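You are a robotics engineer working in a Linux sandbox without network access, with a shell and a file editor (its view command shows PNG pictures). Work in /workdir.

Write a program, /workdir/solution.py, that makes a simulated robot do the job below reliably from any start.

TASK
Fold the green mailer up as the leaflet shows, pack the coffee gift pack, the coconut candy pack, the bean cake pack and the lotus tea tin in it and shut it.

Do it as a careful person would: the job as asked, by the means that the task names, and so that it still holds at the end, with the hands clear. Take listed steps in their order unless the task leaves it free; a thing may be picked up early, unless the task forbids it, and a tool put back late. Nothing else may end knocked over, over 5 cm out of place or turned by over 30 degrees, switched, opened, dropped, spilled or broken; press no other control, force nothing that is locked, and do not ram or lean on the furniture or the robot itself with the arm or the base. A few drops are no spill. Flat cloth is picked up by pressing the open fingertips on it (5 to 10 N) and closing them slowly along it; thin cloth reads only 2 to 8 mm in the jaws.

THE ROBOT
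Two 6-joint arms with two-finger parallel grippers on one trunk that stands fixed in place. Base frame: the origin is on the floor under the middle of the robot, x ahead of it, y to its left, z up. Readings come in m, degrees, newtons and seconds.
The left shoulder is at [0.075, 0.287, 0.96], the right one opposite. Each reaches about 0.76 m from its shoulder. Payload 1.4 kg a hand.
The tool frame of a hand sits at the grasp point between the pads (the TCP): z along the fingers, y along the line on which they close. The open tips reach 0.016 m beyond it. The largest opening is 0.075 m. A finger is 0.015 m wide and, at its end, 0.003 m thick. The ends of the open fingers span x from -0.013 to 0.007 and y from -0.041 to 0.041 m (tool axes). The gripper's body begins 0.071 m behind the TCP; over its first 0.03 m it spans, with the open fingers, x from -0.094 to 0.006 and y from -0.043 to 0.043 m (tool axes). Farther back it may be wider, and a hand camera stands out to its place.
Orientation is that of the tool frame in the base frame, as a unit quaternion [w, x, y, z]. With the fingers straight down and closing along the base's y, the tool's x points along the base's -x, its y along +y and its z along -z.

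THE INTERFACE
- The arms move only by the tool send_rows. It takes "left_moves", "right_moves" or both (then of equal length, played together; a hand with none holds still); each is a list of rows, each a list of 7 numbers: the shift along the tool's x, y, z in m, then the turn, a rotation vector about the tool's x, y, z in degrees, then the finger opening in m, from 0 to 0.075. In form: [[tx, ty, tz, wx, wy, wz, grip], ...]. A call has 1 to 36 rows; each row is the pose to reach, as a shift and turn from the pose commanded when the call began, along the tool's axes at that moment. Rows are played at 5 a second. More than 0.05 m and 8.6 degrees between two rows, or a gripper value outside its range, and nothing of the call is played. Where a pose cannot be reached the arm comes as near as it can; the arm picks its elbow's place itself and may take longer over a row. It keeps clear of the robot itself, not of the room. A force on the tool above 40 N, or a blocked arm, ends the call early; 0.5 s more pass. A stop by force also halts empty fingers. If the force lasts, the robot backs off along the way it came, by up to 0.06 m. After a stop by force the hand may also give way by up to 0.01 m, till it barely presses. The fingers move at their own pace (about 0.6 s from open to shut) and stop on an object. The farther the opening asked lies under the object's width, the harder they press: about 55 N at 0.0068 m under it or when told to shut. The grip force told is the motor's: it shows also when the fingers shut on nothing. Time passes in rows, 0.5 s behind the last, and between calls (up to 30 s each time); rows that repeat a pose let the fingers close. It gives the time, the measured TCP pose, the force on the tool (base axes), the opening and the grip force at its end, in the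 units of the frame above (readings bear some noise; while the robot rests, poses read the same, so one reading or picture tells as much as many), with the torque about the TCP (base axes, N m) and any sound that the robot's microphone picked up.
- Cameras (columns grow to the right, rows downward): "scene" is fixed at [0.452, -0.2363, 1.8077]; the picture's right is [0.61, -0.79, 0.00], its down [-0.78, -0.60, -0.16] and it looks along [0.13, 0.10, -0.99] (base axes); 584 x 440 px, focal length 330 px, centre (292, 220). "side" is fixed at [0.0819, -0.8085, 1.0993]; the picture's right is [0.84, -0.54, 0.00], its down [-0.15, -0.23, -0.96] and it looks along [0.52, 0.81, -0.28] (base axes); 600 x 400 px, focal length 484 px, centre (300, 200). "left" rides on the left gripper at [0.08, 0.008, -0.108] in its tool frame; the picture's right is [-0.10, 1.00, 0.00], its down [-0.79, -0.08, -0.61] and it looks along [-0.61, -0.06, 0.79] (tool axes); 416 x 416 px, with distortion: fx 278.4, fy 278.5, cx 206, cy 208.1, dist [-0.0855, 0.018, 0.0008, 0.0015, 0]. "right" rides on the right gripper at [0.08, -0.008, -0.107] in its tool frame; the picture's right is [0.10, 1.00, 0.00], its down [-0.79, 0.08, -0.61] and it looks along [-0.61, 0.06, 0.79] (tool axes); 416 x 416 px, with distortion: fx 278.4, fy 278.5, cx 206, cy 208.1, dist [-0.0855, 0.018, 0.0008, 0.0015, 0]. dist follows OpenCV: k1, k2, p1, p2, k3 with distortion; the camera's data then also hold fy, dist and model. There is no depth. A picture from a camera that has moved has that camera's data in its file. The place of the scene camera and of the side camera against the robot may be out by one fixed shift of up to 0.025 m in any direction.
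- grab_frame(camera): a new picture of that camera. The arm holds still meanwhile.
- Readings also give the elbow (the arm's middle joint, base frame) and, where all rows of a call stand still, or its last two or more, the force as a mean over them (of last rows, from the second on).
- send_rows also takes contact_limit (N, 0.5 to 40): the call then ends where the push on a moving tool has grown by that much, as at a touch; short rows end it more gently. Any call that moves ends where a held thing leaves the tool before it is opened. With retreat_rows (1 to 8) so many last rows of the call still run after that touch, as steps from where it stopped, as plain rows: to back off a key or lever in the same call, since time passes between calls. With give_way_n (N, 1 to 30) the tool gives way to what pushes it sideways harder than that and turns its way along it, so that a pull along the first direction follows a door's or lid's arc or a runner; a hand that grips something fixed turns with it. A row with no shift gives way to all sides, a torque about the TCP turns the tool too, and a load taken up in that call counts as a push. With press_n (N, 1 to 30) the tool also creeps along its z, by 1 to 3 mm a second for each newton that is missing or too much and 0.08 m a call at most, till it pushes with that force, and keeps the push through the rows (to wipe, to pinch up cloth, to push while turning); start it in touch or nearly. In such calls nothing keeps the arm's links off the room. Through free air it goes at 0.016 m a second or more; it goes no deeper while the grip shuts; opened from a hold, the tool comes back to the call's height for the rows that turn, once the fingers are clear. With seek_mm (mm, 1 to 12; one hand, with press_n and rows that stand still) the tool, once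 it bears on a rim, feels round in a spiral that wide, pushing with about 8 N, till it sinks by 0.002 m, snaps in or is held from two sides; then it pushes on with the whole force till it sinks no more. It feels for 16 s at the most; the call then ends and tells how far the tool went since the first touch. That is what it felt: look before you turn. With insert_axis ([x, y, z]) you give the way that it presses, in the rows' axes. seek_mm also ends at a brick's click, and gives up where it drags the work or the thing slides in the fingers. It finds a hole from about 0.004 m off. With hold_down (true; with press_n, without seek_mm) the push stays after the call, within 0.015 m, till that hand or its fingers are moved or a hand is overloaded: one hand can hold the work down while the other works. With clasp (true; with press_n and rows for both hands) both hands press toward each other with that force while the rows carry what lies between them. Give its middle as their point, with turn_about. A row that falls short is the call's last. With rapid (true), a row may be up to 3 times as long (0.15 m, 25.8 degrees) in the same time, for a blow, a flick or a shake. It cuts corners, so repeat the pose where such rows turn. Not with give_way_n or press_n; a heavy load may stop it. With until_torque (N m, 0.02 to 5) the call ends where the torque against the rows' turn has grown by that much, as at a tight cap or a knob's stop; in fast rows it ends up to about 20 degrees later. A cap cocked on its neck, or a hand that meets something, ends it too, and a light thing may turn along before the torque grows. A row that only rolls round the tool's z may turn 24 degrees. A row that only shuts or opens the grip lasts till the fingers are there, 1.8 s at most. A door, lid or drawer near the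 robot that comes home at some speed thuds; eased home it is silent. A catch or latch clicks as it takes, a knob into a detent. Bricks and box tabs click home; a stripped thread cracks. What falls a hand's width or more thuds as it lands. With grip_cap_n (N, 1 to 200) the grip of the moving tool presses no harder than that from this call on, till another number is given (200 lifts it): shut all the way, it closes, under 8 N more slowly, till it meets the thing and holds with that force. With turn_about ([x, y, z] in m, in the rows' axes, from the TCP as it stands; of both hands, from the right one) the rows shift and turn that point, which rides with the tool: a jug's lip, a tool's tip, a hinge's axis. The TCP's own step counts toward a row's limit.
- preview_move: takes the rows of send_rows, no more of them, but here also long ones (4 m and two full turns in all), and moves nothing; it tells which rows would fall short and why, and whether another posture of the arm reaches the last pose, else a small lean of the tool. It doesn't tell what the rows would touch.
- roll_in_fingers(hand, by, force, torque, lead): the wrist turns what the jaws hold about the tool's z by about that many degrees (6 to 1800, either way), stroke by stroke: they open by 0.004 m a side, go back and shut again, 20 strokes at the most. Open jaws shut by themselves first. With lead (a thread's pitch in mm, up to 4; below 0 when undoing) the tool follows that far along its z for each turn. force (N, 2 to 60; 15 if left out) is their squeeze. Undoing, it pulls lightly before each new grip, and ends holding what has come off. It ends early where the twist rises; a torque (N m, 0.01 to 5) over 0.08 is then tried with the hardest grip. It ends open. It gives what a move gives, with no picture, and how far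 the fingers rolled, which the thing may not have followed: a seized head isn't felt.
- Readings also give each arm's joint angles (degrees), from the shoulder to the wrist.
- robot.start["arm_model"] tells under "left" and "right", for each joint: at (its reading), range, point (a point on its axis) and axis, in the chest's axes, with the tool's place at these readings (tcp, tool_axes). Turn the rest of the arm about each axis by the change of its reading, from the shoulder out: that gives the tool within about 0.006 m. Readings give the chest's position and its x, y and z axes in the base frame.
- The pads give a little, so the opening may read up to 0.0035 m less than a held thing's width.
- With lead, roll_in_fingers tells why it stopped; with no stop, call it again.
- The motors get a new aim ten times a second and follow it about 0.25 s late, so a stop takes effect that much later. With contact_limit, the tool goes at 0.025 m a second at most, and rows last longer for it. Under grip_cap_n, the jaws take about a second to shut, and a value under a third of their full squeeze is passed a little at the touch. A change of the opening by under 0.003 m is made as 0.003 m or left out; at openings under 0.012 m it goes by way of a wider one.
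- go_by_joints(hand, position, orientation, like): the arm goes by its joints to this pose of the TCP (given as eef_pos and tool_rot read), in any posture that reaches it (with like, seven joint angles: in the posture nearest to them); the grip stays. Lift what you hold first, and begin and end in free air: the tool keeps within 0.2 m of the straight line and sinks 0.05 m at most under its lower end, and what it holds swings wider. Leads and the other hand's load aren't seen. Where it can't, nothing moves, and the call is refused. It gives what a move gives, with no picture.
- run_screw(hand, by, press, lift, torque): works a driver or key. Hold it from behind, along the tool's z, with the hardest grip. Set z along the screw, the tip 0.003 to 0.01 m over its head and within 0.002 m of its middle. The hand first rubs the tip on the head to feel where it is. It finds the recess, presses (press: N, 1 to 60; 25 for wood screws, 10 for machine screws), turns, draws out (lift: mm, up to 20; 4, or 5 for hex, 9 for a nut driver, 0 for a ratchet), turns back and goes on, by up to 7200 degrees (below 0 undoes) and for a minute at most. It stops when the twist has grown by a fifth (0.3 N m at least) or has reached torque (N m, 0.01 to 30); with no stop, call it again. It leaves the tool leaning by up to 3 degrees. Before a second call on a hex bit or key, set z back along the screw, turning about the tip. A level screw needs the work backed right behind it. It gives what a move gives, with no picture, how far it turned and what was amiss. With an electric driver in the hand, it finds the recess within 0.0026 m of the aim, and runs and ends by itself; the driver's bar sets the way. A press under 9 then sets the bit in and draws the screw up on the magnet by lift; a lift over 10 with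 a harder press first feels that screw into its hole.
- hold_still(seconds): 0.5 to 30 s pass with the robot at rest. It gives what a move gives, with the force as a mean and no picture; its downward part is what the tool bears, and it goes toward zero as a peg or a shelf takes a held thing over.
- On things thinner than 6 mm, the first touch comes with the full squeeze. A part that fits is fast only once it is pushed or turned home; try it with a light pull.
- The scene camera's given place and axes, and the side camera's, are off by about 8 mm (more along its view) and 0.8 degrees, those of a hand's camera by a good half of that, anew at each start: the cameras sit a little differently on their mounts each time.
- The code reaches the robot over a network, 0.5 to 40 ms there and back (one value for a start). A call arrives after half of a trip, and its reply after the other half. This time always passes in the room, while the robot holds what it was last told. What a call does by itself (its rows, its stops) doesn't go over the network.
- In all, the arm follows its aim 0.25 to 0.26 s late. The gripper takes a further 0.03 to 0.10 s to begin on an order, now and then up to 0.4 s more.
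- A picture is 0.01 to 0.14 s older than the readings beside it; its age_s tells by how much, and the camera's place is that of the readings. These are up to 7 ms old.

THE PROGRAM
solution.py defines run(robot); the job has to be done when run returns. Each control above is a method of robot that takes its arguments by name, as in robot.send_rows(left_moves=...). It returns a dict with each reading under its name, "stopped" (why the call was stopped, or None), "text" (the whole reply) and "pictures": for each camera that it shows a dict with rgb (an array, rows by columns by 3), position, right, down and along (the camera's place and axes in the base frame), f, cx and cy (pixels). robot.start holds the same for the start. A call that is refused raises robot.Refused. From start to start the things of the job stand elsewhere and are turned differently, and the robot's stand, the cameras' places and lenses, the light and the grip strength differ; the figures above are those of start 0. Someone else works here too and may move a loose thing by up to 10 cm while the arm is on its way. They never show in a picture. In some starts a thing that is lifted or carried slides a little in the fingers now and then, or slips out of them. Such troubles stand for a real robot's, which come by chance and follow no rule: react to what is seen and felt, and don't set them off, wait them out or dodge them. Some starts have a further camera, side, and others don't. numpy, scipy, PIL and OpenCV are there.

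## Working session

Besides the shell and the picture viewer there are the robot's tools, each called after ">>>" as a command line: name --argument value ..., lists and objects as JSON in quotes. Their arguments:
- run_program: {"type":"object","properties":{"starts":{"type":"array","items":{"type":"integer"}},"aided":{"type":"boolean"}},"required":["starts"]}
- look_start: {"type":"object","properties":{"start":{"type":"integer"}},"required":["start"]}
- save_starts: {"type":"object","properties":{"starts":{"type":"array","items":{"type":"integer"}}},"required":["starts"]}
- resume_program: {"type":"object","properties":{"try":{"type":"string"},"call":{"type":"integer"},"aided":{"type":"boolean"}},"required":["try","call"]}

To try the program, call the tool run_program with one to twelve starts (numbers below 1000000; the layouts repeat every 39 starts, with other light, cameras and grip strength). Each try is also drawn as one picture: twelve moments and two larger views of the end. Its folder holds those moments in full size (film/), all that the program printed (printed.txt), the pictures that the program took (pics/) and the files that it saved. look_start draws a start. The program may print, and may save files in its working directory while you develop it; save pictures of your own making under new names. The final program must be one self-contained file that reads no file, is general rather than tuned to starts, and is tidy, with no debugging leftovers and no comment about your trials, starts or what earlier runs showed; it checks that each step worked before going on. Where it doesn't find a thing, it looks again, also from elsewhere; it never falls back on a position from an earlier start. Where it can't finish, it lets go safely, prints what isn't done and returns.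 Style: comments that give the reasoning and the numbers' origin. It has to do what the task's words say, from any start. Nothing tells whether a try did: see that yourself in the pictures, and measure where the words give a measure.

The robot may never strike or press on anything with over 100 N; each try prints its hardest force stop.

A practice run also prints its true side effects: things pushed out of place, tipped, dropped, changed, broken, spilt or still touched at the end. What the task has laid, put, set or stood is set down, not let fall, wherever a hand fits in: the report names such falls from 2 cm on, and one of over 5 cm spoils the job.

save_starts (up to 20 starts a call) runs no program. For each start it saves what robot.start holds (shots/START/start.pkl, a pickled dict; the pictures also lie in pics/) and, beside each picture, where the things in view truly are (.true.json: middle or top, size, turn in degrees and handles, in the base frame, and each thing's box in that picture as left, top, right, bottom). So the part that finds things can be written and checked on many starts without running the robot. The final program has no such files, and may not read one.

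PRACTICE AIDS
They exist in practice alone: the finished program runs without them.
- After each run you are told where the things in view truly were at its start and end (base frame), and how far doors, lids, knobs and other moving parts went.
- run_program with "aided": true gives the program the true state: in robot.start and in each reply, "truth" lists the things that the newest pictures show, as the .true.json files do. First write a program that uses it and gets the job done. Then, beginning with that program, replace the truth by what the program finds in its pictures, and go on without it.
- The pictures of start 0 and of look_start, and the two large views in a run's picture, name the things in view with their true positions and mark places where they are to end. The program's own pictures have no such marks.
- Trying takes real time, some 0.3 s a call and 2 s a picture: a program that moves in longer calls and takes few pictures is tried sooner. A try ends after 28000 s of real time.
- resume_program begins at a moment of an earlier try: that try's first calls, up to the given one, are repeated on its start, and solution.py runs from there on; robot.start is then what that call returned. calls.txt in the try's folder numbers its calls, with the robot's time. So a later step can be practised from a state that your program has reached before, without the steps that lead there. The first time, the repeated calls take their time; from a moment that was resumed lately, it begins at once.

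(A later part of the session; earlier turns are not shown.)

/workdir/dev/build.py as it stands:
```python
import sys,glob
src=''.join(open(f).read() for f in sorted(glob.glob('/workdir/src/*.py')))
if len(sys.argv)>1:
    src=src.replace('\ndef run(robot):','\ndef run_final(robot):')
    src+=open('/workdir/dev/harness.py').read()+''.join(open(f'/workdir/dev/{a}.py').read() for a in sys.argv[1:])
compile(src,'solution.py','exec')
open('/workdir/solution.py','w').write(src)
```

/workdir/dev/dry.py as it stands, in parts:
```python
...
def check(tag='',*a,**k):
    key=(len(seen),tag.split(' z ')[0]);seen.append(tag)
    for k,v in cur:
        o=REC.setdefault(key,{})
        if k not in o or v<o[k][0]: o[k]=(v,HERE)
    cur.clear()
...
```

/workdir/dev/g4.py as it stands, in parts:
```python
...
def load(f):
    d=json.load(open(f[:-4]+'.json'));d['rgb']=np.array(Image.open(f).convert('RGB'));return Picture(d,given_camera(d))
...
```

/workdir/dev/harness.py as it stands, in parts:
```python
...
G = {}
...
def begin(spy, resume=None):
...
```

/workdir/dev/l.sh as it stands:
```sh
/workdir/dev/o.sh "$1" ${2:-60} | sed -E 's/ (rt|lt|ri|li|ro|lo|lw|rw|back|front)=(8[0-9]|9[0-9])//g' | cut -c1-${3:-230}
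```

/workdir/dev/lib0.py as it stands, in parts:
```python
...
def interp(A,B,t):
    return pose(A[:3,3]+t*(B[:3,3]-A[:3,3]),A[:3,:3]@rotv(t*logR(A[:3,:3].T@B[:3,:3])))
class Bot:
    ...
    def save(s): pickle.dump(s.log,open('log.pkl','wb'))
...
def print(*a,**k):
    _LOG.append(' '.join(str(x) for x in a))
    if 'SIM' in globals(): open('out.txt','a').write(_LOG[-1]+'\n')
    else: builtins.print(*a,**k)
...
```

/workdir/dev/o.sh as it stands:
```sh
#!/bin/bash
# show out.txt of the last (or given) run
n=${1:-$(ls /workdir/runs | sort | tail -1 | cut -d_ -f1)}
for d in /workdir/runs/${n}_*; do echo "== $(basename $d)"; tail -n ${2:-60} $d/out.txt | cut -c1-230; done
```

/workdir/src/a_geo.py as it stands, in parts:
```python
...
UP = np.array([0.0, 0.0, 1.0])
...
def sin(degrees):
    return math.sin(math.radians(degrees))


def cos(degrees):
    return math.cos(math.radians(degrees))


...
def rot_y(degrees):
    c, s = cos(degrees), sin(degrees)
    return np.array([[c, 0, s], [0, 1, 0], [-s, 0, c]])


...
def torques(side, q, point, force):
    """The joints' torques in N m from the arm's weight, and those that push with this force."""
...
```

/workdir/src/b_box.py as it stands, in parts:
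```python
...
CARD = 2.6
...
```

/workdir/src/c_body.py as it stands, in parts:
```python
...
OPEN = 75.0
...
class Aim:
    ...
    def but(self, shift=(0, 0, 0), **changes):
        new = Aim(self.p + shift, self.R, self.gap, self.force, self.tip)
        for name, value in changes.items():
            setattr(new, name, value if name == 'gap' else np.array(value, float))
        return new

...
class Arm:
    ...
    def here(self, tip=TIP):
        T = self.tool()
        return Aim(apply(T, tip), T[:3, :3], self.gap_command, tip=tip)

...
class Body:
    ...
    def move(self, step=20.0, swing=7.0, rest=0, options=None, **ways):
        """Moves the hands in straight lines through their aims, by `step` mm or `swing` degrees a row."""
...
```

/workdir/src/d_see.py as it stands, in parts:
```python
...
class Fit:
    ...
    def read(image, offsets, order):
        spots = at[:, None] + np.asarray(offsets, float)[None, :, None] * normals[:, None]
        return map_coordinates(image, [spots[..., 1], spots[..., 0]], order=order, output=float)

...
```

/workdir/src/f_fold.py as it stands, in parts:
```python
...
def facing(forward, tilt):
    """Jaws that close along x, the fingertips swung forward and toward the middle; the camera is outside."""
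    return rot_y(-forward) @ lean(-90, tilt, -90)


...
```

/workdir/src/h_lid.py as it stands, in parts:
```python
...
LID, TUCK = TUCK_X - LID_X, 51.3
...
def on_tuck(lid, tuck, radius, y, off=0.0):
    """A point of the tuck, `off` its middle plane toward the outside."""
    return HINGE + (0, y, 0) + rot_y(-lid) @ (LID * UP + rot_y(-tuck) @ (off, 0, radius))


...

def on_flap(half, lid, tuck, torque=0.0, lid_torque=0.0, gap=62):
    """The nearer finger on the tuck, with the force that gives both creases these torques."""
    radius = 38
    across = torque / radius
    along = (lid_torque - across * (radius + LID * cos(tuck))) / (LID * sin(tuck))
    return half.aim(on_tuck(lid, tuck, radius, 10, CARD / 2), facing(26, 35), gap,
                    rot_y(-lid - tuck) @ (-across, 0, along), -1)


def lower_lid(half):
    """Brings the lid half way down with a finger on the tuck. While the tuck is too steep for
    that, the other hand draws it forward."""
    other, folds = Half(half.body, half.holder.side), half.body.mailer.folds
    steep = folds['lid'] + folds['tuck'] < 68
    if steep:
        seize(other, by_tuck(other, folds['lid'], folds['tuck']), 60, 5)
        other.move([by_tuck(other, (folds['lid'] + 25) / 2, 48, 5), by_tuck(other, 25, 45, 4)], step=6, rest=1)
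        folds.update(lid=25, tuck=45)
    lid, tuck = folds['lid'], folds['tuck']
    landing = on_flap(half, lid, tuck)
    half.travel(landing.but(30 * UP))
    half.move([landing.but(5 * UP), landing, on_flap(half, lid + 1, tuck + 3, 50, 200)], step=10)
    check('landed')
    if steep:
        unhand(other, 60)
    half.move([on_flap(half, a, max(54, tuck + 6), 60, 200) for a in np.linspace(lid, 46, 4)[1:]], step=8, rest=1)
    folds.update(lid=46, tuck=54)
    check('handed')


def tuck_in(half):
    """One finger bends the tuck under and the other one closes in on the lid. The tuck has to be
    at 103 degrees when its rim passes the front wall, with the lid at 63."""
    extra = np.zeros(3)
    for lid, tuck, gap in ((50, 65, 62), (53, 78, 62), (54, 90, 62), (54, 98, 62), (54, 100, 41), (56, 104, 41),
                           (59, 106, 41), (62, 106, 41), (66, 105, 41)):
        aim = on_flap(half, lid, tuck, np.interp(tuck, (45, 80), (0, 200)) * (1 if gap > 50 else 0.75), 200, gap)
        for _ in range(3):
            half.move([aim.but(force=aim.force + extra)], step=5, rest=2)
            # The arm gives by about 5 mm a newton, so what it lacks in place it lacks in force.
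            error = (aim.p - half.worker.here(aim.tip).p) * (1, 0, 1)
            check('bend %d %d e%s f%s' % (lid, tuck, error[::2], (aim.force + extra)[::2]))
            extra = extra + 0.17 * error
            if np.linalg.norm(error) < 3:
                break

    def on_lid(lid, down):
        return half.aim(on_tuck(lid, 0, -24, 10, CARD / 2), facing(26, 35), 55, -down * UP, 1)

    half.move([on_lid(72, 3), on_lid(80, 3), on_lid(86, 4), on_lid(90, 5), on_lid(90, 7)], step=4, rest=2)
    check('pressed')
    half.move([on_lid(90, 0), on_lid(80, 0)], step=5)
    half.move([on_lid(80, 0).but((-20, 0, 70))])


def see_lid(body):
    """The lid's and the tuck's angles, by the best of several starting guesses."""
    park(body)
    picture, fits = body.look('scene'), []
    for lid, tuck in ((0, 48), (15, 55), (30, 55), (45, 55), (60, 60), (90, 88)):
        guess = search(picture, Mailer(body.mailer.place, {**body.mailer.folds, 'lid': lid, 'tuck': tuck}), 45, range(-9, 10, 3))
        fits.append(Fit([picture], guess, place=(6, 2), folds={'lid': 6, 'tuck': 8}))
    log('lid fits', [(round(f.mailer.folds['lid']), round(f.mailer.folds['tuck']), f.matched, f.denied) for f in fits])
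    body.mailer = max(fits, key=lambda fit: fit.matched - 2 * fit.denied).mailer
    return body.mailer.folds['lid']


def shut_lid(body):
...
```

```bash
cd /workdir; cat dev/mont.py; ls runs/078_start17/pics | tr '\n' ' ' | cut -c1-1800; cat dev/dry.py
```

```text
import sys,glob,os
from PIL import Image, ImageDraw
# usage: mont.py run cols scale names...
run=sys.argv[1]; cols=int(sys.argv[2]); sc=float(sys.argv[3]); pats=sys.argv[4:]
d=sorted(glob.glob(f'runs/{run}_*'))[-1] if run!='last' else sorted(glob.glob('runs/*'),key=lambda s:int(os.path.basename(s).split('_')[0]))[-1]
fs=[]
for p in pats: fs+=sorted(glob.glob(f'{d}/pics/{p}.png')) or sorted(glob.glob(f'{d}/{p}.png')) or sorted(glob.glob(f'{d}/{p}.jpg'))
ims=[Image.open(f).convert('RGB') for f in fs]
ims=[im.resize((int(im.width*sc),int(im.height*sc)),Image.LANCZOS) for im in ims]
w=max(i.width for i in ims);h=max(i.height for i in ims)
W=Image.new('RGB',(w*min(cols,len(ims)),h*((len(ims)+cols-1)//cols)))
for k,(im,f) in enumerate(zip(ims,fs)):
    ImageDraw.Draw(im).text((3,3),os.path.basename(f),fill=(255,255,0));W.paste(im,((k%cols)*w,(k//cols)*h))
W.save('v/m.png');print(d,len(ims),W.size)
375_scene.json 375_scene.png 377_scene.json 377_scene.png 378_scene.json 378_scene.png 388_scene.json 388_scene.png 389_scene.json 389_scene.png 397_scene.json 397_scene.png 399_scene.json 399_scene.png 401_scene.json 401_scene.png 404_scene.json 404_scene.png 407_scene.json 407_scene.png 409_scene.json 409_scene.png 411_scene.json 411_scene.png 413_scene.json 413_scene.png 415_scene.json 415_scene.png 417_scene.json 417_scene.png 423_scene.json 423_scene.png 426_scene.json 426_scene.png 428_scene.json 428_scene.png 430_scene.json 430_scene.png 432_scene.json 432_scene.png 434_scene.json 434_scene.png 436_scene.json 436_scene.png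 438_scene.json 438_scene.png 440_scene.json 440_scene.png 441_scene.json 441_scene.png 449_scene.json 449_scene.png 452_scene.json 452_scene.png 455_scene.json 455_scene.png 457_scene.json 457_scene.png 459_scene.json 459_scene.png 461_scene.json 461_scene.png 463_scene.json 463_scene.png 466_scene.json 466_scene.png 468_scene.json 468_scene.png 470_scene.json 470_scene.png 472_scene.json 472_scene.png 474_scene.json 474_scene.png 476_scene.json 476_scene.png 478_scene.json 478_scene.png 480_scene.json 480_scene.png 482_scene.json 482_scene.png 484_scene.json 484_scene.png 488_scene.json 488_scene.png 492_scene.json 492_scene.png 493_scene.json 493_scene.png 496_scene.json 496_scene.png 498_scene.json 498_scene.png 501_scene.json 501_scene.png 503_scene.json 503_scene.png 505_scene.json 505_scene.png 507_scene.json 507_scene.png 509_scene.json 509_scene.png 511_scene.json 511_scene.png 513_scene.json 513_scene.png 515_scene.json 515_scene.png 517_scene.json 517_scene.png 519_scene.json 519_scene.png 521_scene.json 521_scene.png 523_scene.json 523_scene.png 525_scene.json 525_scene.png 527_scene.json 527_scene.png 529_scene.json 529_scene.png 53
# reach/deck/table/arm-arm check of step functions over box places: dry.py "code using b,H(side),W(worker half)" [folds]
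exec(open('/workdir/dev/des.py').read())
REC={};cur=[]
def log(*a): pass
def check(tag='',*a,**k):
    key=(len(seen),tag.split(' z ')[0]);seen.append(tag)
    for k,v in cur:
        o=REC.setdefault(key,{})
        if k not in o or v<o[k][0]: o[k]=(v,HERE)
    cur.clear()
def observe(*a,**k): pass
def _follow(self,plans,rest,options):
    n=max(len(p[0]) for p in plans.values())
    for side,(motors,aims) in plans.items():
        arm=self.arms[side];free=len(aims)>1 and aims[0] is aims[-1]
        arm.aim=aims[-1];q=arm.solve(aims[-1])[0];arm.q_read=arm.q_motor=q;arm.gap=arm.gap_command=aims[-1].gap;arm.exact=True;arm.read=forward(side,q)
        arm.joints=lambda q=q:q
    for side,(motors,aims) in plans.items():
        for aim in (aims[-1:] if aims[0] is aims[-1] else aims[::2]+aims[-1:]):
            g,B=gaps(self,side,aim,touch=('',));w='W' if side==SIDE else 'H';C=self.arms[side].balls(self.arms[side].solve(aim)[1],aim.gap);O=self.other(side);cur.append(('cmdarm',ball_gap(C,O.balls(O.solve(O.aim)[1],O.gap))+10));cur.append((w+'cmddeck',(np.hypot(np.maximum(C[:,0]-DECK_X,0),np.maximum(C[:,2]-DECK_Z,0))-C[:,3]).min()+5))
            cur.extend([(w+'room',g['room']),(w+'deck',g['deck']),(w+'table',g['table']),('arm',ball_gap(B,self.other(side).balls()))])
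    return True
Body.follow=_follow
_solve=Arm.solve
def _s(self,aim):
    q,m,r=_solve(self,aim)
    return q,m,r
Failed0=Failed
def _move(self,step=20.,swing=7.,rest=0,options=None,**ways):
    plans={}
    for side,way in ways.items():
        aims=[]
        for goal in way:
            st=aims[-1] if aims else self.arms[side].aim
            n=math.ceil(max(np.linalg.norm(goal.p-apply(st.tool(),goal.tip))/20,1e-6));aims+=[st.toward(goal,(i+1)/n) for i in range(n)]
        plans[side]=aims,aims+[aims[-1].but()]
    return self.follow(plans,0,{})
Body.move=_move
def _travel(self,rest=0,**goals):
    for side,aim in goals.items():
        try: self.route(side,self.arms[side].solve(aim)[0],aim.gap)
        except Failed: cur.append(('ROUTE',-99))
    return self.follow({s:([a],[a]) for s,a in goals.items()},0,{})
Body.travel=_travel
if __name__=='__main__':
  X0=int(os.environ.get('X',400));folds=eval(sys.argv[2]) if len(sys.argv)>2 else {}
  for y in eval(sys.argv[3]) if len(sys.argv)>3 else (-135,-25,20):
    for x,yaw in((X0-8,3),(X0+8,-3)):
        HERE=(x,y);seen=[];b=mkbody(y,x,dict(folds),yaw);SIDE='left';H=Half(b,'left');park(b);cur.clear()
        exec(sys.argv[1]);check('end')
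  for k,o in REC.items():
    bad=[(n,v) for n,v in o.items() if v[0]<{'room':8,'deck':12,'able':3,'arm':30,'darm':30}.get(n[-4:],0)]
    if bad: print(k,*['%s %.0f@%d,%d'%(n,v[0],*v[1]) for n,v in bad])
```

```bash
cd /workdir; ls runs/078_start17/film runs/078_start17/pics | tail -n +1 | head -20 | tr '\n' ' '; sed -n '460,473p' runs/078_start17/calls.txt | cut -c1-160; python3 - <<'E'
from PIL import Image
import glob
fs=sorted(glob.glob('runs/078_start17/pics/*_scene.png'))
sel=fs[-27:-15:2]
W=Image.new('RGB',(1500,900))
for k,f in enumerate(sel):
    W.paste(Image.open(f).crop((130,100,290,244)).resize((500,450),Image.LANCZOS),((k%3)*500,(k//3)*450))
W.save('v/m.png');print(sel)
E
```

```text
runs/078_start17/film: 00_364s.png 01_540s.png 02_574s.png 03_623s.png 04_647s.png 05_675s.png 06_686s.png 07_700s.png 08_718s.png 09_728s.png 10_746s.png 11_755s.png  runs/078_start17/pics: 375_scene.json 375_scene.png 377_scene.json 377_scene.png 378_scene.json 460 681.3 s grab_frame
461 682.7 s send_rows
462 682.7 s grab_frame
463 684.5 s send_rows
464 684.6 s grab_frame
465 686.2 s send_rows
466 686.2 s grab_frame
467 687.6 s send_rows
468 687.6 s grab_frame
469 688.9 s send_rows
470 688.9 s grab_frame
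471 690.6 s send_rows
472 690.6 s grab_frame
473 693.4 s send_rows
['runs/078_start17/pics/505_scene.png', 'runs/078_start17/pics/509_scene.png', 'runs/078_start17/pics/513_scene.png', 'runs/078_start17/pics/517_scene.png', 'runs/078_start17/pics/521_scene.png', 'runs/078_start17/pics/525_scene.png']
```

View /workdir/v/m.png

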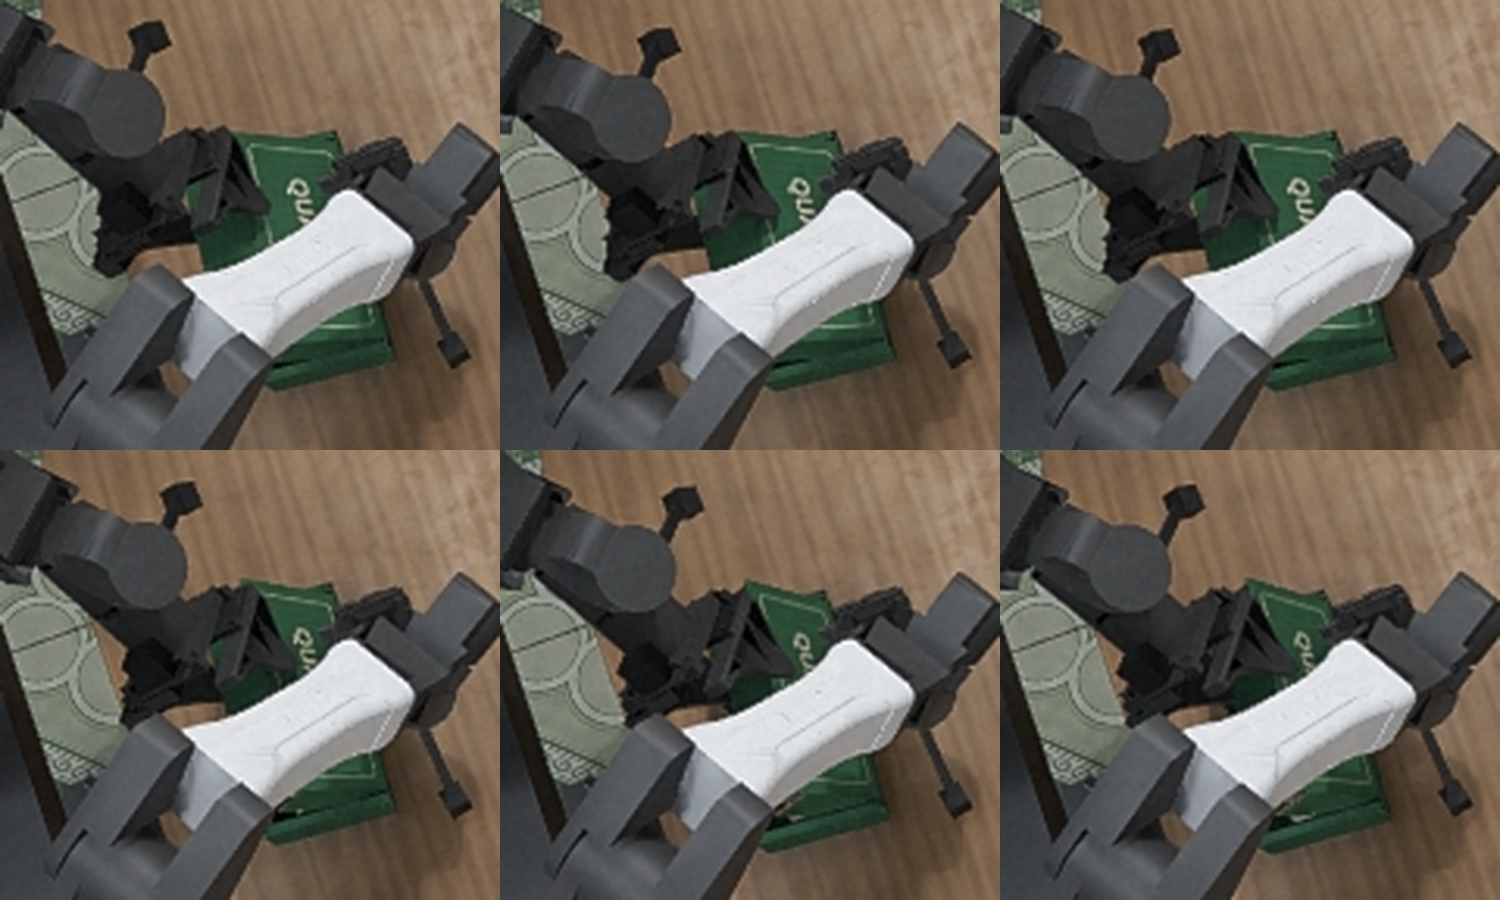

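```bash
cd /workdir; python3 - <<'E'
import re
s=open('src/h_lid.py').read()
a=s.index('def on_flap(');b=s.index('def lower_lid(')
s=s[:a]+'''def on_flap(half, lid, tuck, torque=0.0, lid_torque=0.0):
    """The nearer finger on the tuck, with the force that gives both creases these torques. Once the
    tuck is square the other finger bears on the lid, so the first cannot slip off the rim."""
    gap, forward = 52, 26
    radius = min(40, (gap * cos(lid - forward) - 5.3) / sin(tuck))      # 5.3: half the card and the tip's corner
    across = torque / radius
    along = (lid_torque - across * (radius + LID * cos(tuck))) / (LID * sin(tuck))
    return half.aim(on_tuck(lid, tuck, radius, 10, CARD / 2), facing(forward, 35), gap,
                    rot_y(-lid - tuck) @ (-across, 0, along), -1)


'''+s[b:]
a=s.index('def tuck_in(');b=s.index('def see_lid(')
s=s[:a]+'''def tuck_in(half):
    """Bends the tuck under while the lid goes down. Its rim passes the front wall's top with the
    lid at 63 degrees, and has to be at 103 by then; 112 leaves 8 mm to spare."""
    extra = np.zeros(3)
    for lid, tuck in ((50, 65), (53, 78), (54, 90), (55, 100), (57, 108), (60, 111), (63, 112), (66, 110)):
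        aim = on_flap(half, lid, tuck, np.interp(tuck, (45, 80), (0, 200)), 200)
        for _ in range(3):
            half.move([aim.but(force=aim.force + extra)], step=5, rest=2)
            # The arm gives by about 5 mm a newton, so what it lacks in place it lacks in force.
            error = (aim.p - half.worker.here(aim.tip).p) * (1, 0, 1)
            check('bend %d %d e%s f%s gap %.0f' % (lid, tuck, error[::2], (aim.force + extra)[::2], half.worker.gap))
            extra = np.clip(extra + 0.14 * error, -3, 3)
            if np.linalg.norm(error) < 3.5:
                break
        if np.linalg.norm(error) > 10:
            half.move([aim.but((-15, 0, 15), force=(0, 0, 0), gap=OPEN), aim.but((-15, 0, 80), force=(0, 0, 0), gap=OPEN)])
            return

    def on_lid(lid, down, forward=14, gap=62):
        return half.aim(on_tuck(lid, 0, -35, 10, 5.3), facing(forward, 35), gap, -down * UP, 1)

    half.move([on_lid(70, 3, 20, 52), on_lid(74, 3), on_lid(80, 4), on_lid(86, 5), on_lid(90, 7), on_lid(90, 9)], step=4, rest=2)
    check('pressed')
    half.move([on_lid(90, 0), on_lid(80, 0)], step=5)
    half.move([on_lid(80, 0).but((-20, 0, 70))])


'''+s[b:]
open('src/h_lid.py','w').write(s)
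E
X=385 python3 dev/dry.py "b.clicks=0;b.carrying=False
b.mailer.folds.update(lid=10,tuck=45)
half,other=H,Half(b,'right')
lower_lid(half)
stop = other.aim((WALL_X + 10, -25, 0), facing(6, 38) @ rot_x(17))
other.travel(stop.but((12, 0, 35)))
other.move([stop.but((8, 0, 10))] + touch_down(stop, 12))
tuck_in(half)" "{'front':90,'back':90,'left outer':90,'left top':90,'left inner':90,'right outer':90,'right top':90,'right inner':90,'left front ear':90,'left back ear':90,'right front ear':90,'right back ear':90,'left wing':90,'right wing':90}" "(-14,0,14)"
```

```text
(0, 'landed') Hroom 7@393,14
(1, 'handed') Hroom 3@393,14
(6, 'bend 57 108 e[ 0. -0.] f[ 4. -3.] gap 52') cmdarm 28@377,-14
(7, 'bend 60 111 e[-0.  0.] f[ 5. -3.] gap 52') cmdarm 23@377,-14
(8, 'bend 63 112 e[-0. -0.] f[ 5. -3.] gap 52') cmdarm 20@377,-14
(9, 'bend 66 110 e[0. 0.] f[ 5. -2.] gap 52') cmdarm 19@377,-14
(6, 'bend 57 108 e[0. 0.] f[ 4. -3.] gap 52') cmdarm 29@377,0
(8, 'bend 63 112 e[0. 0.] f[ 5. -3.] gap 52') cmdarm 22@377,0
(9, 'bend 66 110 e[-0. -0.] f[ 5. -2.] gap 52') cmdarm 23@393,-14
(9, 'bend 66 110 e[ 0. -0.] f[ 5. -2.] gap 52') cmdarm 21@377,0
(8, 'bend 63 112 e[-0.  0.] f[ 5. -3.] gap 52') cmdarm 26@393,0
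(7, 'bend 60 111 e[0. 0.] f[ 5. -3.] gap 52') cmdarm 27@377,14
(9, 'bend 66 110 e[-0.  0.] f[ 5. -2.] gap 52') cmdarm 23@377,14
```

```bash
cd /workdir; cat > dev/x16.py <<'E'
def experiment(spy):
    b=begin(spy,'/workdir/runs/078_start17/state_creased.pkl')
    G.update({'cams':'scene','show goods':0,'guard':30})
    shut_lid(b);G['show goods']=1;check('end','scene side')
E
python3 dev/build.py x16; cat src/g_goods.py
```

```text
# ---------------------------------------------------------------- seeing the goods

COFFEE, CANDY, CAKE, TIN = 'coffee gift pack', 'coconut candy pack', 'bean cake pack', 'lotus tea tin'
# Length, width and height as they lie.
SIZES = {COFFEE: (80, 42, 22), CANDY: (66, 38, 18), CAKE: (56, 36, 18), TIN: (42, 42, 21)}
CELL = 2.0


def ramp(values, none, full):
    return np.clip((values - none) / (full - none), 0, 1)


def disc(size):
    return cv2.getStructuringElement(cv2.MORPH_ELLIPSE, (size, size))


def likeness(name, light, green, yellow):
    """How much each spot has this thing's colours, from the logarithms of its brightness and colour
    ratios against the table's. Measured: coffee -0.6, -0.05, 0; cake -0.3, -0.5, -0.1; candy
    0.65, 0.24, -0.2; the tin's rim 0.1, -0.1, -0.3."""
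    if name == COFFEE:
        # Shadows are brown too, but they are less dark and bear no yellow letters.
        base = cv2.morphologyEx(light, cv2.MORPH_OPEN, disc(9))
        letters = cv2.dilate(cv2.blur(ramp(light - base, 0.05, 0.25) * ramp(yellow, 0.02, 0.1), (7, 7)), disc(25))
        brown = cv2.blur(ramp(green, -0.45, -0.3) * ramp(green - yellow, 0.45, 0.3), (3, 3))
        return brown * np.maximum(ramp(base, -0.1, -0.3) * ramp(letters, 0.05, 0.4), ramp(light, -0.65, -0.9))
    if name == CAKE:
        return ramp(green, -0.12, -0.35) * ramp(yellow - green / 2, -0.1, 0.05)
    if name == CANDY:
        return ramp(light, -0.3, 0.1) * ramp(green, 0.05, 0.15) * ramp(yellow, -0.03, -0.1) * ramp(yellow, -0.45, -0.35)
    return ramp(yellow - green / 2, -0.1, -0.2) * ramp(green, 0.16, 0.06) * ramp(yellow, -0.12, -0.22)


def outline(name, angle, slant=(0, 0)):
    """A thing's shape on a grid of cells, and a ring round it. Seen at a slant, its top and
    its foot lie that far from its middle."""
    length, width, _ = SIZES[name]
    rim = ([(cos(a) * width / 2, sin(a) * width / 2) for a in range(0, 360, 15)] if name == TIN else
           [(x * length / 2, y * width / 2) for x in (-1, 1) for y in (-1, 1)])
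    rim = np.array(rim) @ rot_z(angle)[:2, :2].T
    corners = cv2.convexHull(np.int32((np.vstack([rim + slant, rim - slant])[:, ::-1] / CELL + 40) * 4 + 2))
    shape = cv2.resize(cv2.fillPoly(np.zeros((324, 324), np.float32), [corners], 1.0), (81, 81), interpolation=cv2.INTER_AREA)
    return shape, cv2.dilate(shape, disc(13)) - cv2.dilate(shape, disc(5))


def spot(picture, name, near, reach, hidden=None, partly=False):
    """The pose of a thing's foot within `reach` (along x, y) of a point, or None. It has to fill its
    shape with its own colours or with glare, and to have table or card round it. What the mailer
    `hidden` covers is left out."""
    height = SIZES[name][2]
    x, y = (centre + CELL * np.arange(-round(r / CELL) - 40, round(r / CELL) + 41) for centre, r in zip(near, reach))
    grid = np.stack([*np.meshgrid(x, y, indexing='ij'), np.full((len(x), len(y)), TABLE + 1 + height / 2)], -1)
    pixels = picture.project(grid).astype(np.float32)
    pixels[apply(inverse(picture.camera), grid)[..., 2] < 20] = -9
    light, green, yellow, kind = (cv2.remap(image, pixels[..., 0], pixels[..., 1], cv2.INTER_LINEAR)
                                  for image in (picture.logs[..., 1], picture.green, picture.yellow, picture.evidence))
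    table, shown = kind < -0.5, light > 1
    if hidden:
        shown &= cv2.remap(picture.silhouette(hidden), pixels[..., 0], pixels[..., 1], cv2.INTER_NEAREST) == 0
    if table.sum() < 300:
        return None
    shade = np.where(table, light, np.median(light[table]))
    light = light - cv2.medianBlur(np.uint8(np.clip(shade * 40, 0, 255)), 61) / np.float32(40)
    green, yellow = green - np.median(green[table]), yellow - np.median(yellow[table])
    own = likeness(name, light, green, yellow) * shown
    glare = ramp(yellow, -0.12, -0.2) * ramp(light, -0.7, -0.4) * (kind < 0.5) * shown
    filled = cv2.morphologyEx(np.maximum(own, glare), cv2.MORPH_CLOSE, disc(5))
    ground = np.abs(kind) * (1 - filled)

    def best_match(angles, slant, window):
        best = (0.0, 0, (0, 0))
        for angle in (0,) if name == TIN else angles:
            shape, ring = outline(name, angle, slant)
            full, true, free = (cv2.matchTemplate(image[window], mask / mask.sum(), cv2.TM_CCORR)
                                for image, mask in ((filled, shape), (own, shape), (ground, ring)))
            scores = full * np.sqrt(np.abs(free) * (0.4 + 0.6 * free)) * ramp(true, 0.03, 0.2)
            if scores.max() > best[0]:
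                best = (scores.max(), angle, np.add(np.unravel_index(scores.argmax(), scores.shape), [w.start for w in window]))
        return best

    score, angle, at = best_match(range(-90, 90, 15), (0, 0), (slice(0, None),) * 2)
    ray = grid[at[0] + 40, at[1] + 40] - picture.camera[:3, 3]
    window = tuple(slice(max(0, i - 12), i + 93) for i in at)
    score, angle, at = best_match(range(angle - 16, angle + 17, 2), ray[:2] / ray[2] * height / 2, window)
    picture.score = score
    return on_table(x[at[0] + 40], y[at[1] + 40], angle) if score > (0.4 if partly else 0.5 if name == COFFEE else 0.62) else None


# ---------------------------------------------------------------- packing

# Everything goes in side by side on the floor, held by jaws that close along the box. For each
# thing: where it is let go (x, y), the y it is then pushed to, the side that the jaws span, and
# their squeeze. The fingers are too thick to set a thing down near a side wall; hence the push.
# Wings and tuck leave x from -50 and y within 90 free. The cake would keep a dent from 7 N on.
SLOTS = {COFFEE: (5, 42, 61, 42, 14), CANDY: (6, -44, -63, 38, 14), CAKE: (-18, -2, -2, 56, 4), TIN: (30, -2, -2, 42, 14)}


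def reaching(x):
    """The hand leans back so far that its body clears the upright lid with the fingertips at x."""
    return lean(0, 31 + 0.42 * x, 0)


def grasp(name, place, gap):
    """The hand on a thing that stands at `place`; the aim's point is the middle of its foot."""
    R = reaching(SLOTS[name][0])
    return Aim(place[:3, 3], place[:3, :3] @ R, gap, tip=TIP - R.T @ (2, 0, 7.5))


def hover(aim):
    return aim.but(45 * UP - 25 * aim.R[:, 2])


def choose_grasp(body, side, name, place):
    """Of the turns that give the same grip, the one with most room for the arm. If need be the
    hand comes askew: the closing jaws then set the thing straight."""
    arm, others = body.arms[side], body.other(side).balls()
    frames = np.array(list(body.mailer.frames().values()))

    def room(choice):
        aim = grasp(name, choice[0], OPEN)
        (q, _, low), (above, _, high) = arm.solve(aim.but(12 * UP)), arm.solve(hover(aim))
        return (min(low, high, 20, *(body.clearance(side, one, OPEN, frames, others) + 12 for one in (q, above)))
                - abs(yaw_of(choice[0])) / 60 - abs(choice[1]) / 2)

    turns = range(-90, 91, 15) if name == TIN else (-90, 90) if name == CAKE else (0, 180)
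    skews = (0, -10, 10, -20, 20) if name in (COFFEE, CANDY) else (0,)
    return max(((place @ pose(R=rot_z(angle + skew)), skew) for angle in turns for skew in skews), key=room)[0]


def find(body, name):
    """Looks for a thing outside the box with the scene camera, and failing that with the hand cameras."""
    place = spot(body.look('scene'), name, (430, -30), (250, 560), body.mailer)
    for y in (330, 170, 470):
        for side, s in SIGN.items():
            if place is None and body.travel(rest=1, **{side: Aim((330, s * y, 960), lean(0, 8, 0), OPEN)}):
                place = spot(body.look(side), name, (430, s * y), (220, 200), body.mailer)
                park(body, side)
    return place


def pick(body, side, name, place):
    """Takes hold of a thing, going by a last look from just above it. Returns its pose, or None."""
    place = choose_grasp(body, side, name, place)
    for _ in range(4):
        body.travel(rest=1, **{side: hover(grasp(name, place, OPEN))})
        seen = spot(body.look(side), name, place[:2, 3], (130, 130), body.mailer)
        if seen is None:
            return None
        seen = choose_grasp(body, side, name, seen)
        off, place = inverse(place) @ seen, seen
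        log('seen', name, place[:2, 3], yaw_of(place), off[:2, 3])
        if np.linalg.norm(off[:2, 3]) < 15 and abs(yaw_of(off)) < 20:
            break
    else:
        return None
    aim, (width, squeeze) = grasp(name, place, OPEN), SLOTS[name][3:]
    body.move(step=12, rest=1, **{side: [hover(aim).but(-20 * UP), aim.but(6 * UP), aim]})
    body.move(**{side: [aim.but(gap=width + 12)]})
    body.move(rest=4, options={'grip_cap_n': squeeze}, **{side: [aim.but(gap=0)]})
    check('grip %.1f' % body.arms[side].gap)
    return place if abs(body.arms[side].gap - width + 1) < 5 else None


def stow(body, side, name, place):
    """Carries a thing low over the table to the side of the box, over the wall, and sets it down."""
    (x, y, end, width, _), arm, s = SLOTS[name], body.arms[side], SIGN[side]

    def at(x, y, z, gap=0):
        return grasp(name, body.mailer.place @ pose((x, y, z)), gap)

    def held(*aims, **how):
        body.carrying = True
        moved = body.move(**{side: aims}, **how)
        body.carrying = False
        return moved and arm.gap > width - 7

    def finger(y, z):
        return Aim(apply(body.mailer.place, (x, y, z)), body.mailer.place[:3, :3] @ reaching(x), 0)

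    # The lid's flat wings stand out to y = 140, and the hand is 43 wide either way.
    start = apply(inverse(body.mailer.place), place[:3, 3])
    lane = s * max(s * start[1], 215)
    lifted = grasp(name, place, 0).but(32 * UP)
    if not held(lifted, lifted.but(p=at(start[0], lane, 32).p), at(x - 20, lane, 32), at(x - 20, s * 180, 36), at(x - 20, s * 160, 78)):
        return False
    observe(body)
    if not held(at(x - 12, y, 78), at(x - 3, y, 68), at(x, y, 35), step=14) or not held(at(x, y, 10), at(x, y, CARD - 0.5), step=6, rest=1):
        return False
    check('set down')
    body.move(rest=2, options={'grip_cap_n': 200}, **{side: [at(x, y, CARD, width + 7)]})
    body.move(step=10, **{side: [at(x - 2, y, 34, width + 7)]})
    if end != y:
        way = np.sign(end)
        behind, last = y - way * (width / 2 + 13), end - way * (width / 2 + 3)
        body.move(**{side: [finger(behind, 42)]}, rest=2)
        body.move(step=7, rest=1, **{side: [finger(behind, 11), finger(last, 11)]})
        check('pushed')
        body.move(step=12, **{side: [finger(last - way * 8, 13), finger(last - way * 8, 40)]})
    body.move(**{side: [arm.aim.but((-20, 0, 70))]})
    return True


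def lost(body, side, name):
    """Opens a hand that has missed or lost a thing and draws it back."""
    arm = body.arms[side]
    body.move(options={'grip_cap_n': 200}, rest=2, **{side: [arm.here().but(gap=max(arm.gap, SLOTS[name][3] + 12))]})
    body.move(**{side: [arm.aim.but(70 * UP)]})


def pack(body):
    for name in SLOTS:
        taken = False
        for _ in range(7):
            park(body)
            observe(body)
            if taken and spot(body.look('scene'), name, body.mailer.place[:2, 3], (45, 80), partly=True) is not None:
                break
            place = find(body, name)
            log('found', name, None if place is None else (place[:2, 3], yaw_of(place)))
            if place is None and taken:     # walls and lid can hide what lies in the box
                break
            if place is not None:
                side = 'left' if place[1, 3] > body.mailer.place[1, 3] else 'right'
                place = pick(body, side, name, place)
                taken = taken or place is not None
                if place is None or not stow(body, side, name, place):
                    lost(body, side, name)
        else:
            raise Failed(f'the {name} is not in the box')
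        check('packed')
```

>>> resume_program --try "078_start17" --call 385 --aided true

```text
start 17: the program ran to its end; ended at 647 s after 47 calls; force stops 0; side effects: none; picture: runs/079_start17/film.png
truly, at the start (base frame, m): green mailer middle [0.363, -0.196, 0.721], turned -57.0 degrees; coffee gift pack middle [0.345, 0.175, 0.731], turned -81.0 degrees; green mailer inside top [0.366, -0.194, 0.723], turned -57.0 degrees; coconut candy pack middle [0.327, -0.423, 0.729], turned -106.0 degrees; bean cake pack middle [0.475, 0.179, 0.729], turned -120.0 degrees; lotus tea tin middle [0.443, -0.467, 0.73], turned 9.0 degrees; green mailer left inner wall middle [0.255, -0.032, 0.721], turned to 0.0 degrees (shut 90.0, open 0.0); green mailer left wall top middle [0.272, -0.058, 0.721], turned to 0.0 degrees (shut 90.0, open 0.0); green mailer left outer wall middle [0.29, -0.086, 0.721], turned to -0.0 degrees (shut 90.0, open 0.0); green mailer left back ear middle [0.365, -0.046, 0.721], turned to 0.0 degrees (shut 90.0, open 0.0); green mailer right front ear middle [0.361, -0.347, 0.721], turned to -0.0 degrees (shut 90.0, open 0.0); green mailer front wall middle [0.292, -0.243, 0.721], turned to 0.0 degrees (shut 90.0, open 0.0); green mailer left front ear middle [0.224, -0.138, 0.721], turned to -0.0 degrees (shut 90.0, open 0.0); green mailer right outer wall middle [0.436, -0.307, 0.721], turned to -0.0 degrees (shut 90.0, open 0.0); green mailer left lid wing middle [0.443, -0.008, 0.721], turned to 0.0 degrees (shut 90.0, open 0.0); green mailer right wall top middle [0.453, -0.334, 0.721], turned to 0.0 degrees (shut 90.0, open 0.0)
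truly, at the end (base frame, m): table chilli sauce bottle flip cap middle [0.27, -0.85, 0.907], turned to -0.0 degrees (shut 0.0, open 150.0); table chilli sauce bottle middle [0.27, -0.85, 0.821], turned -160.0 degrees; green mailer left wall top middle [0.381, 0.097, 0.78], turned to 81.1 degrees (shut 90.0, open 0.0); green mailer right wall top middle [0.379, -0.103, 0.78], turned to 80.6 degrees (shut 90.0, open 0.0); green mailer left outer wall middle [0.381, 0.1, 0.751], turned to 89.6 degrees (shut 90.0, open 0.0); green mailer right outer wall middle [0.379, -0.107, 0.751], turned to 89.6 degrees (shut 90.0, open 0.0); green mailer left inner wall middle [0.38, 0.093, 0.752], turned to 98.1 degrees (shut 90.0, open 0.0)
truly, parts that move: green mailer left inner wall turns from 90 (shut) to 0 (open) degrees: 0 at the start, 0 to 98.2 on the way, 98.1 at the end; green mailer left wall top turns from 90 (shut) to 0 (open) degrees: 0 at the start, 0 to 81.1 on the way, 81.1 at the end; green mailer left outer wall turns from 90 (shut) to 0 (open) degrees: -0 at the start, -0 to 89.6 on the way, 89.6 at the end; green mailer left back ear turns from 90 (shut) to 0 (open) degrees: 0 at the start, 0 to 0 on the way, 0 at the end; green mailer right front ear turns from 90 (shut) to 0 (open) degrees: -0 at the start, -0 to -0 on the way, -0 at the end; green mailer front wall turns from 90 (shut) to 0 (open) degrees: 0 at the start, 0 to 89.5 on the way, 89.1 at the end; green mailer left front ear turns from 90 (shut) to 0 (open) degrees: -0 at the start, -0 to -0 on the way, -0 at the end; green mailer right outer wall turns from 90 (shut) to 0 (open) degrees: -0 at the start, -0 to 89.6 on the way, 89.6 at the end
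```

```bash
cd /workdir; dev/l.sh "" 60 | cut -c1-170
```

```text
== 079_start17
lid fits [(9, 43, 476, 6), (12, 43, 449, 10), (12, 43, 449, 10), (12, 43, 439, 10), (75, 60, 301, 101), (91, 88, 480, 46)]
388  588s lid seen | | box(390 -8 0 y-2 t0) | est(382 -6 y-0.6)
396  608s landed | l[-23   4 186] r[ -8 -67 175] | tf=45 lid=21 box(389 -8 0 y-1 t0) | est(382 -6 y-0.6)
399  612s handed | l[-62   6 132] r[ -12 -128  166] | tf=60 lid=44 box(389 -8 0 y-1 t0) | est(382 -6 y-0.6)
402  619s stop | l[-63   7 131] r[73 27  5] | tf=58 lid=45 box(389 -8 0 y-1 t0) | est(382 -6 y-0.6)
404  620s bend 50 65 e[0.6 0.2] f[ 1.6 -2.4] gap 52 | l[-65   9 114] r[73 28  5] | tf=64 lid=51 box(390 -8 0 y-2 t0) | est(382 -6 y-0.6)
406  622s bend 53 78 e[-2.4 -1.2] f[ 3.9 -2.9] gap 52 | l[-60   9 101] r[73 28  5] | tf=81 lid=52 box(390 -8 0 y-2 t0) | est(382 -6 y-0.6)
408  623s bend 54 90 e[-0.1  0.8] f[ 3.8 -3.1] gap 52 | l[-57   9  91] r[73 28  5] | tf=89 lid=54 box(390 -8 0 y-2 t0) | est(382 -6 y-0.6)
410  625s bend 55 100 e[-0.8 -1. ] f[ 3.9 -2.9] gap 52 | l[-51   8  87] r[73 28  5] | tf=99 lid=55 box(390 -8 0 y-2 t0) | est(382 -6 y-0.6)
412  626s bend 57 108 e[-1.5 -0.9] f[ 4. -3.] gap 52 | l[-46   8  81] r[73 28  5] | tf=108 lid=56 box(390 -8 0 y-2 t0) | est(382 -6 y-0.6)
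414  628s bend 60 111 e[-2.7 -0.8] f[ 4.1 -3. ] gap 52 | l[-44   8  75] r[73 28  5] | tf=112 lid=59 box(390 -8 0 y-2 t0) | est(382 -6 y-0.6)
416  629s bend 63 112 e[-2.  -0.4] f[ 4.  -2.9] gap 52 | l[-44   9  70] r[73 28  5] | tf=112 lid=62 box(390 -8 0 y-2 t0) | est(382 -6 y-0.6)
418  630s bend 66 110 e[-4.4 -2.1] f[ 4.1 -2.8] gap 52 | l[-43  10  69] r[73 28  5] | tf=112 lid=62 box(390 -8 0 y-2 t0) | est(382 -6 y-0.6)
420  631s bend 66 110 e[-4.9 -1.3] f[ 3.4 -3.1] gap 52 | l[-43  10  68] r[73 28  5] | tf=112 lid=63 box(390 -8 0 y-2 t0) | est(382 -6 y-0.6)
422  632s bend 66 110 e[-5.  -1.4] f[ 2.8 -3.3] gap 52 | l[-43   9  68] r[73 28  5] | tf=112 lid=63 box(390 -8 0 y-2 t0) | est(382 -6 y-0.6)
424  636s pressed | l[-19  13  62] r[73 28  5] | tf=88 lid=91 box(380 -3 0 y0 t0) | est(382 -6 y-0.6)
428  641s off | l[-36  10 147] r[76 25 39] | lid=91 tf=88 box(380 -3 0 y0 t0) | est(382 -6 y-0.6)
lid fits [(7, 47, 592, 86), (34, 56, 487, 50), (46, 55, 310, 76), (71, 56, 333, 64), (78, 61, 351, 62), (93, 85, 606, 3)]
432  647s end | | | est(372 -2 y0.7)
end: calls 432 pics 20 clock 646.6 real 102
```

```bash
cd /workdir; sed -i "s/on_tuck(lid, 0, -35, 10, 5.3)/on_tuck(lid, 0, -42, 10, 5.3)/; s/fit.matched - 2 \* fit.denied).mailer/fit.matched - 4 * fit.denied).mailer/" src/h_lid.py; grep -l "fold_ear\|fold_back_wall\|square_up\|fold_front_wall" dev/x*.py; for f in $(grep -l "fold_ear\|fold_back_wall\|square_up\|fold_front_wall\|fold_sides" dev/x*.py); do echo "# $f"; cat $f; done | cut -c1-200; python3 - <<'E'
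import pickle,numpy as np
L=pickle.load(open('/workdir/dev/layouts.pkl','rb'))
for k,l in sorted(L.items()):
    print(k,' '.join('%s(%.0f %.0f %.0f)'%(n[:3],*v[:2],v[-1]) for n,v in l.items() if n in('green mailer','coffee gift pack','coconut candy pack')), 'mid %.0f'%((l['coffee gift pack'][1]-40+l['coconut candy pack'][1]+33)/2), [ (n,v) for n,v in l.items() if 'edge' in n])
E
```

```text
dev/x2.py
dev/x3.py
dev/x4.py
dev/x5.py
# dev/x2.py
def experiment(spy):
    b=begin(spy);check('cal')
    mid=true_mid(spy)
    square_up(b,on_table(400,mid,0));checkpoint('square')
    H=Half(b,'left' if mid<0 else 'right')
    press(H,(180,-40),(25,35,20));check('hold')
    lift_flap(H,180,WING_Y,140,(-35,28,0),(0,2,5,8,12,16,20,25,30,35,40));check('released')
    let_go(H);press(H,(20,-40),(35,35,20));check('hold2')
    A=(-70,66,5);F=lambda p,f=(0,0,0):H.aim(p,A,OPEN,f,finger=1)
    H.travel(F((160,175,30)));H.move([F((160,160,4)),F((170,80,4))],step=12);check('under')
    b.look(H.side)
    H.move([F((56.5+114*cos(a),75,4+114*sin(a))) for a in range(5,61,5)],step=15);check('raised')
    b.look(H.side);b.look('scene');check('raised')
    H.move([F((56.5+114*cos(a),75,4+114*sin(a))) for a in (50,40,30,20)]+[F((160,175,40))],step=20);check('out')
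    b.look('scene');check('out');checkpoint('fork')
# dev/x3.py
def experiment(spy):
    b=begin(spy,'/workdir/runs/029_start17/state_square.pkl')
    H=half=Half(b,'left')
    b.look('scene');G['cams']='scene'
    fold_back_wall(H);checkpoint('back');G['cams']=''
    def behind(angle, y, off=0.0, radius=110):
        return np.array([WALL_X, y, CARD / 2]) + rot_y(-angle) @ (radius, 0, -off)
    def blade(angle, y=65, off=4.0, force=0.0):
        attitude = between({30: (-72, 75, 15), 70: (-85, 72, 3), 100: (-92, 65, -2), 130: (-90, 52, 0), 170: (-90, 45, 0)}, angle)
        return half.aim(behind(angle, y, off,110), attitude, 0, rot_y(-angle) @ (0, 0, force))
    press(half,(5,-152),(90,40,-90),force=14)
    b.mailer.folds.update(back=42)
    half.travel(blade(30,170));half.move([blade(30)]);check('in','side')
    for a in range(45,171,15):
        half.move([blade(a-k,force=1) for k in(10,5,0)],step=15);check(str(a),'side' if a%30==0 else None)
        if abs(yaw_of(inverse(b.mailer.place)@true_place(spy)))>12: return
    half.move([blade(a) for a in range(160, 69, -10)] + [blade(70, 170)], step=25);check('end','scene')
# dev/x4.py
def experiment(spy):
    b=begin(spy,'/workdir/runs/040_start17/state_raised.pkl')
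    H=half=Half(b,'left')
    G.update(cams='scene',cp=('over','eased','held','up 75'),guard=70)
    over_back(H);ease_back(H);G['cams']='scene side'
    fold_front_wall(Half(b,'right'));checkpoint('front')
# dev/x5.py
def experiment(spy):
    b=begin(spy,'/workdir/runs/035_start17/state_slid.pkl')
    def trial(side,N,f,s,ff,up=1.5,share=.6,P_=12):
        H=Half(b,side);W=H.worker
        press(H,(12,-5),(80,45,20),force=P_);h0=H.holder.aim
        hold=lambda n:H.aim((12,-5,CARD+1),(80,45,20),0,(-ff*n,0,-P_))
        def ang():
            for c in('scene',side):
                b.look(c)
                if 'front' in true_state(spy)[1]: return true_state(spy)[1]['front']
        r=57.6;n=np.array([1.,0,0]);e=np.array([-LID_X,10,0.]);A=rot_y(-f)@lean(-90,s,-90)
        P=lambda p,f=(0,0,0):H.aim(p,A,40,f,finger=-1)
        H.travel(P(e-7*n+25*UP));H.move([P(e-7*n+z*UP) for z in(7,4,2,0)]+[P(e-7*n,-UP)],rest=1)
        low=H.reached(W)[2]
        H.move([P(e-6*n+low*UP,-1.5*UP),P(e+low*UP,2*n-1.5*UP),P(e+n+low*UP,3*n-1.5*UP)],hold=[hold(2)],step=1.3)
        H.move([P(e+n+low*UP,(N+.5)*n-1.5*UP)],hold=[hold(N)],step=1.3,rest=1)
        c=H.reached(W);pen=(c-e)@n;c=e+pen*n+low*UP
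        def arc(a): return P(c+(r-r*cos(a),0,r*sin(a)),rot_y(a*share)@(N*n+min(1,a/10)*up*UP))
        out=[]
        for a in(5,10,15,20,26,32,38,44):
            if pen>12: break
            H.move([arc(a-3),arc(a)],step=4);q=H.reached(W)-c-(r,0,0)
            out.append('%d:%.0f r%+.1f'%(a,math.degrees(math.atan2(q[2],-q[0])),np.hypot(q[0],q[2])-r))
            if a in(15,32): out.append('[%s]'%ang())
            if np.hypot(q[0],q[2])<r-8: break
        p=H.reached(W);H.move([W.aim.but(force=(0,0,0)),P(p-15*n+5*UP),P(p-15*n+40*UP)],hold=[hold(0)],step=10);let_go(H);park(b);g=ang()
        log(side,N,f,s,ff,up,'low %.1f pen %.1f'%(low,pen),*out,'rest',g,state(spy))
        observe(b)
        if b.mailer.place[0,3]>480: square_up(b,on_table(455,-136,0),(10,190));park(b)
        if g and g>6: checkpoint('lifted');raise SystemExit
    trial('right',6,9,0,.6)
    trial('right',6,16,0,.6)
    trial('right',4,9,0,.6)
    trial('right',8,6,0,.7)
    trial('right',6,25,0,.6)
# dev/x9.py
def experiment(spy):
    b=begin(spy,'/workdir/runs/051_start17/state_ears.pkl')
    G.update(cams='scene',cp=('first side','sides'),guard=40)
    fold_sides(Half(b,'right'),Half(b,'left'))
    park(b);observe(b,front=5,back=5,lid=4);check('sides','scene side')
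0 gre(452 -25 -86) cof(447 260 -84) coc(455 -394 -84) mid -70 []
1 gre(431 -90 -93) cof(371 289 -93) coc(366 -375 -93) mid -46 []
2 gre(332 23 -111) cof(334 364 -62) coc(340 -325 -93) mid 16 []
3 gre(400 -66 -57) cof(357 245 -86) coc(361 -402 -97) mid -82 []
4 gre(405 83 -101) cof(311 370 -67) coc(337 -300 -104) mid 32 []
5 gre(439 23 -64) cof(327 364 -81) coc(353 -316 -79) mid 20 []
6 gre(378 -56 -90) cof(311 261 -79) coc(326 -363 -97) mid -54 []
7 gre(450 -168 -56) cof(393 234 -69) coc(365 -387 -77) mid -80 []
8 gre(324 -31 -98) cof(264 215 -91) coc(260 -382 -73) mid -87 []
9 gre(360 17 -73) cof(335 316 -89) coc(348 -378 -113) mid -34 []
10 gre(432 -94 -74) cof(368 290 -78) coc(358 -335 -73) mid -26 []
11 gre(313 -110 -98) cof(260 202 -83) coc(274 -424 -76) mid -114 []
12 gre(430 100 -78) cof(446 392 -90) coc(454 -227 -120) mid 79 []
13 gre(418 20 -73) cof(380 309 -88) coc(368 -346 -67) mid -22 []
14 gre(280 -48 -82) cof(275 260 -74) coc(288 -347 -82) mid -47 []
15 gre(412 -59 -74) cof(361 232 -72) coc(359 -424 -121) mid -100 []
16 gre(448 -95 -105) cof(451 262 -125) coc(439 -404 -112) mid -74 []
17 gre(363 -196 -57) cof(345 175 -81) coc(327 -423 -106) mid -128 []
18 gre(461 -129 -80) cof(432 173 -99) coc(440 -455 -91) mid -144 []
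19 gre(372 -105 -69) cof(343 313 -73) coc(336 -350 -109) mid -22 []
20 gre(417 -59 -118) cof(314 207 -76) coc(308 -478 -102) mid -139 []
21 gre(419 -24 -108) cof(379 317 -73) coc(388 -333 -100) mid -12 []
22 gre(431 -20 -107) cof(418 337 -104) coc(442 -324 -84) mid 3 []
23 gre(294 30 -93) cof(266 356 -69) coc(271 -273 -91) mid 38 []
24 gre(330 -82 -100) cof(310 231 -118) coc(330 -425 -96) mid -100 []
25 gre(361 -42 -90) cof(338 303 -105) coc(315 -357 -117) mid -30 []
26 gre(344 65 -129) cof(269 299 -86) coc(259 -357 -111) mid -32 []
27 gre(349 -94 -55) cof(325 198 -109) coc(309 -476 -110) mid -142 []
28 gre(460 61 -95) cof(441 362 -72) coc(434 -319 -67) mid 18 []
29 gre(286 -133 -107) cof(272 233 -106) coc(289 -428 -102) mid -101 []
30 gre(322 68 -74) cof(280 340 -86) coc(301 -310 -105) mid 12 []
31 gre(291 -66 -74) cof(288 280 -55) coc(270 -349 -111) mid -38 []
32 gre(443 19 -66) cof(410 333 -94) coc(454 -328 -75) mid -1 []
33 gre(399 -1 -118) cof(399 416 -70) coc(398 -237 -97) mid 86 []
34 gre(356 96 -112) cof(330 369 -81) coc(306 -323 -132) mid 20 []
35 gre(366 21 -103) cof(331 301 -93) coc(343 -335 -86) mid -20 []
36 gre(478 -119 -112) cof(410 221 -78) coc(410 -427 -94) mid -106 []
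37 gre(353 -19 -92) cof(332 286 -69) coc(347 -377 -59) mid -49 []
38 gre(387 -64 -68) cof(258 315 -56) coc(266 -326 -83) mid -9 []
```

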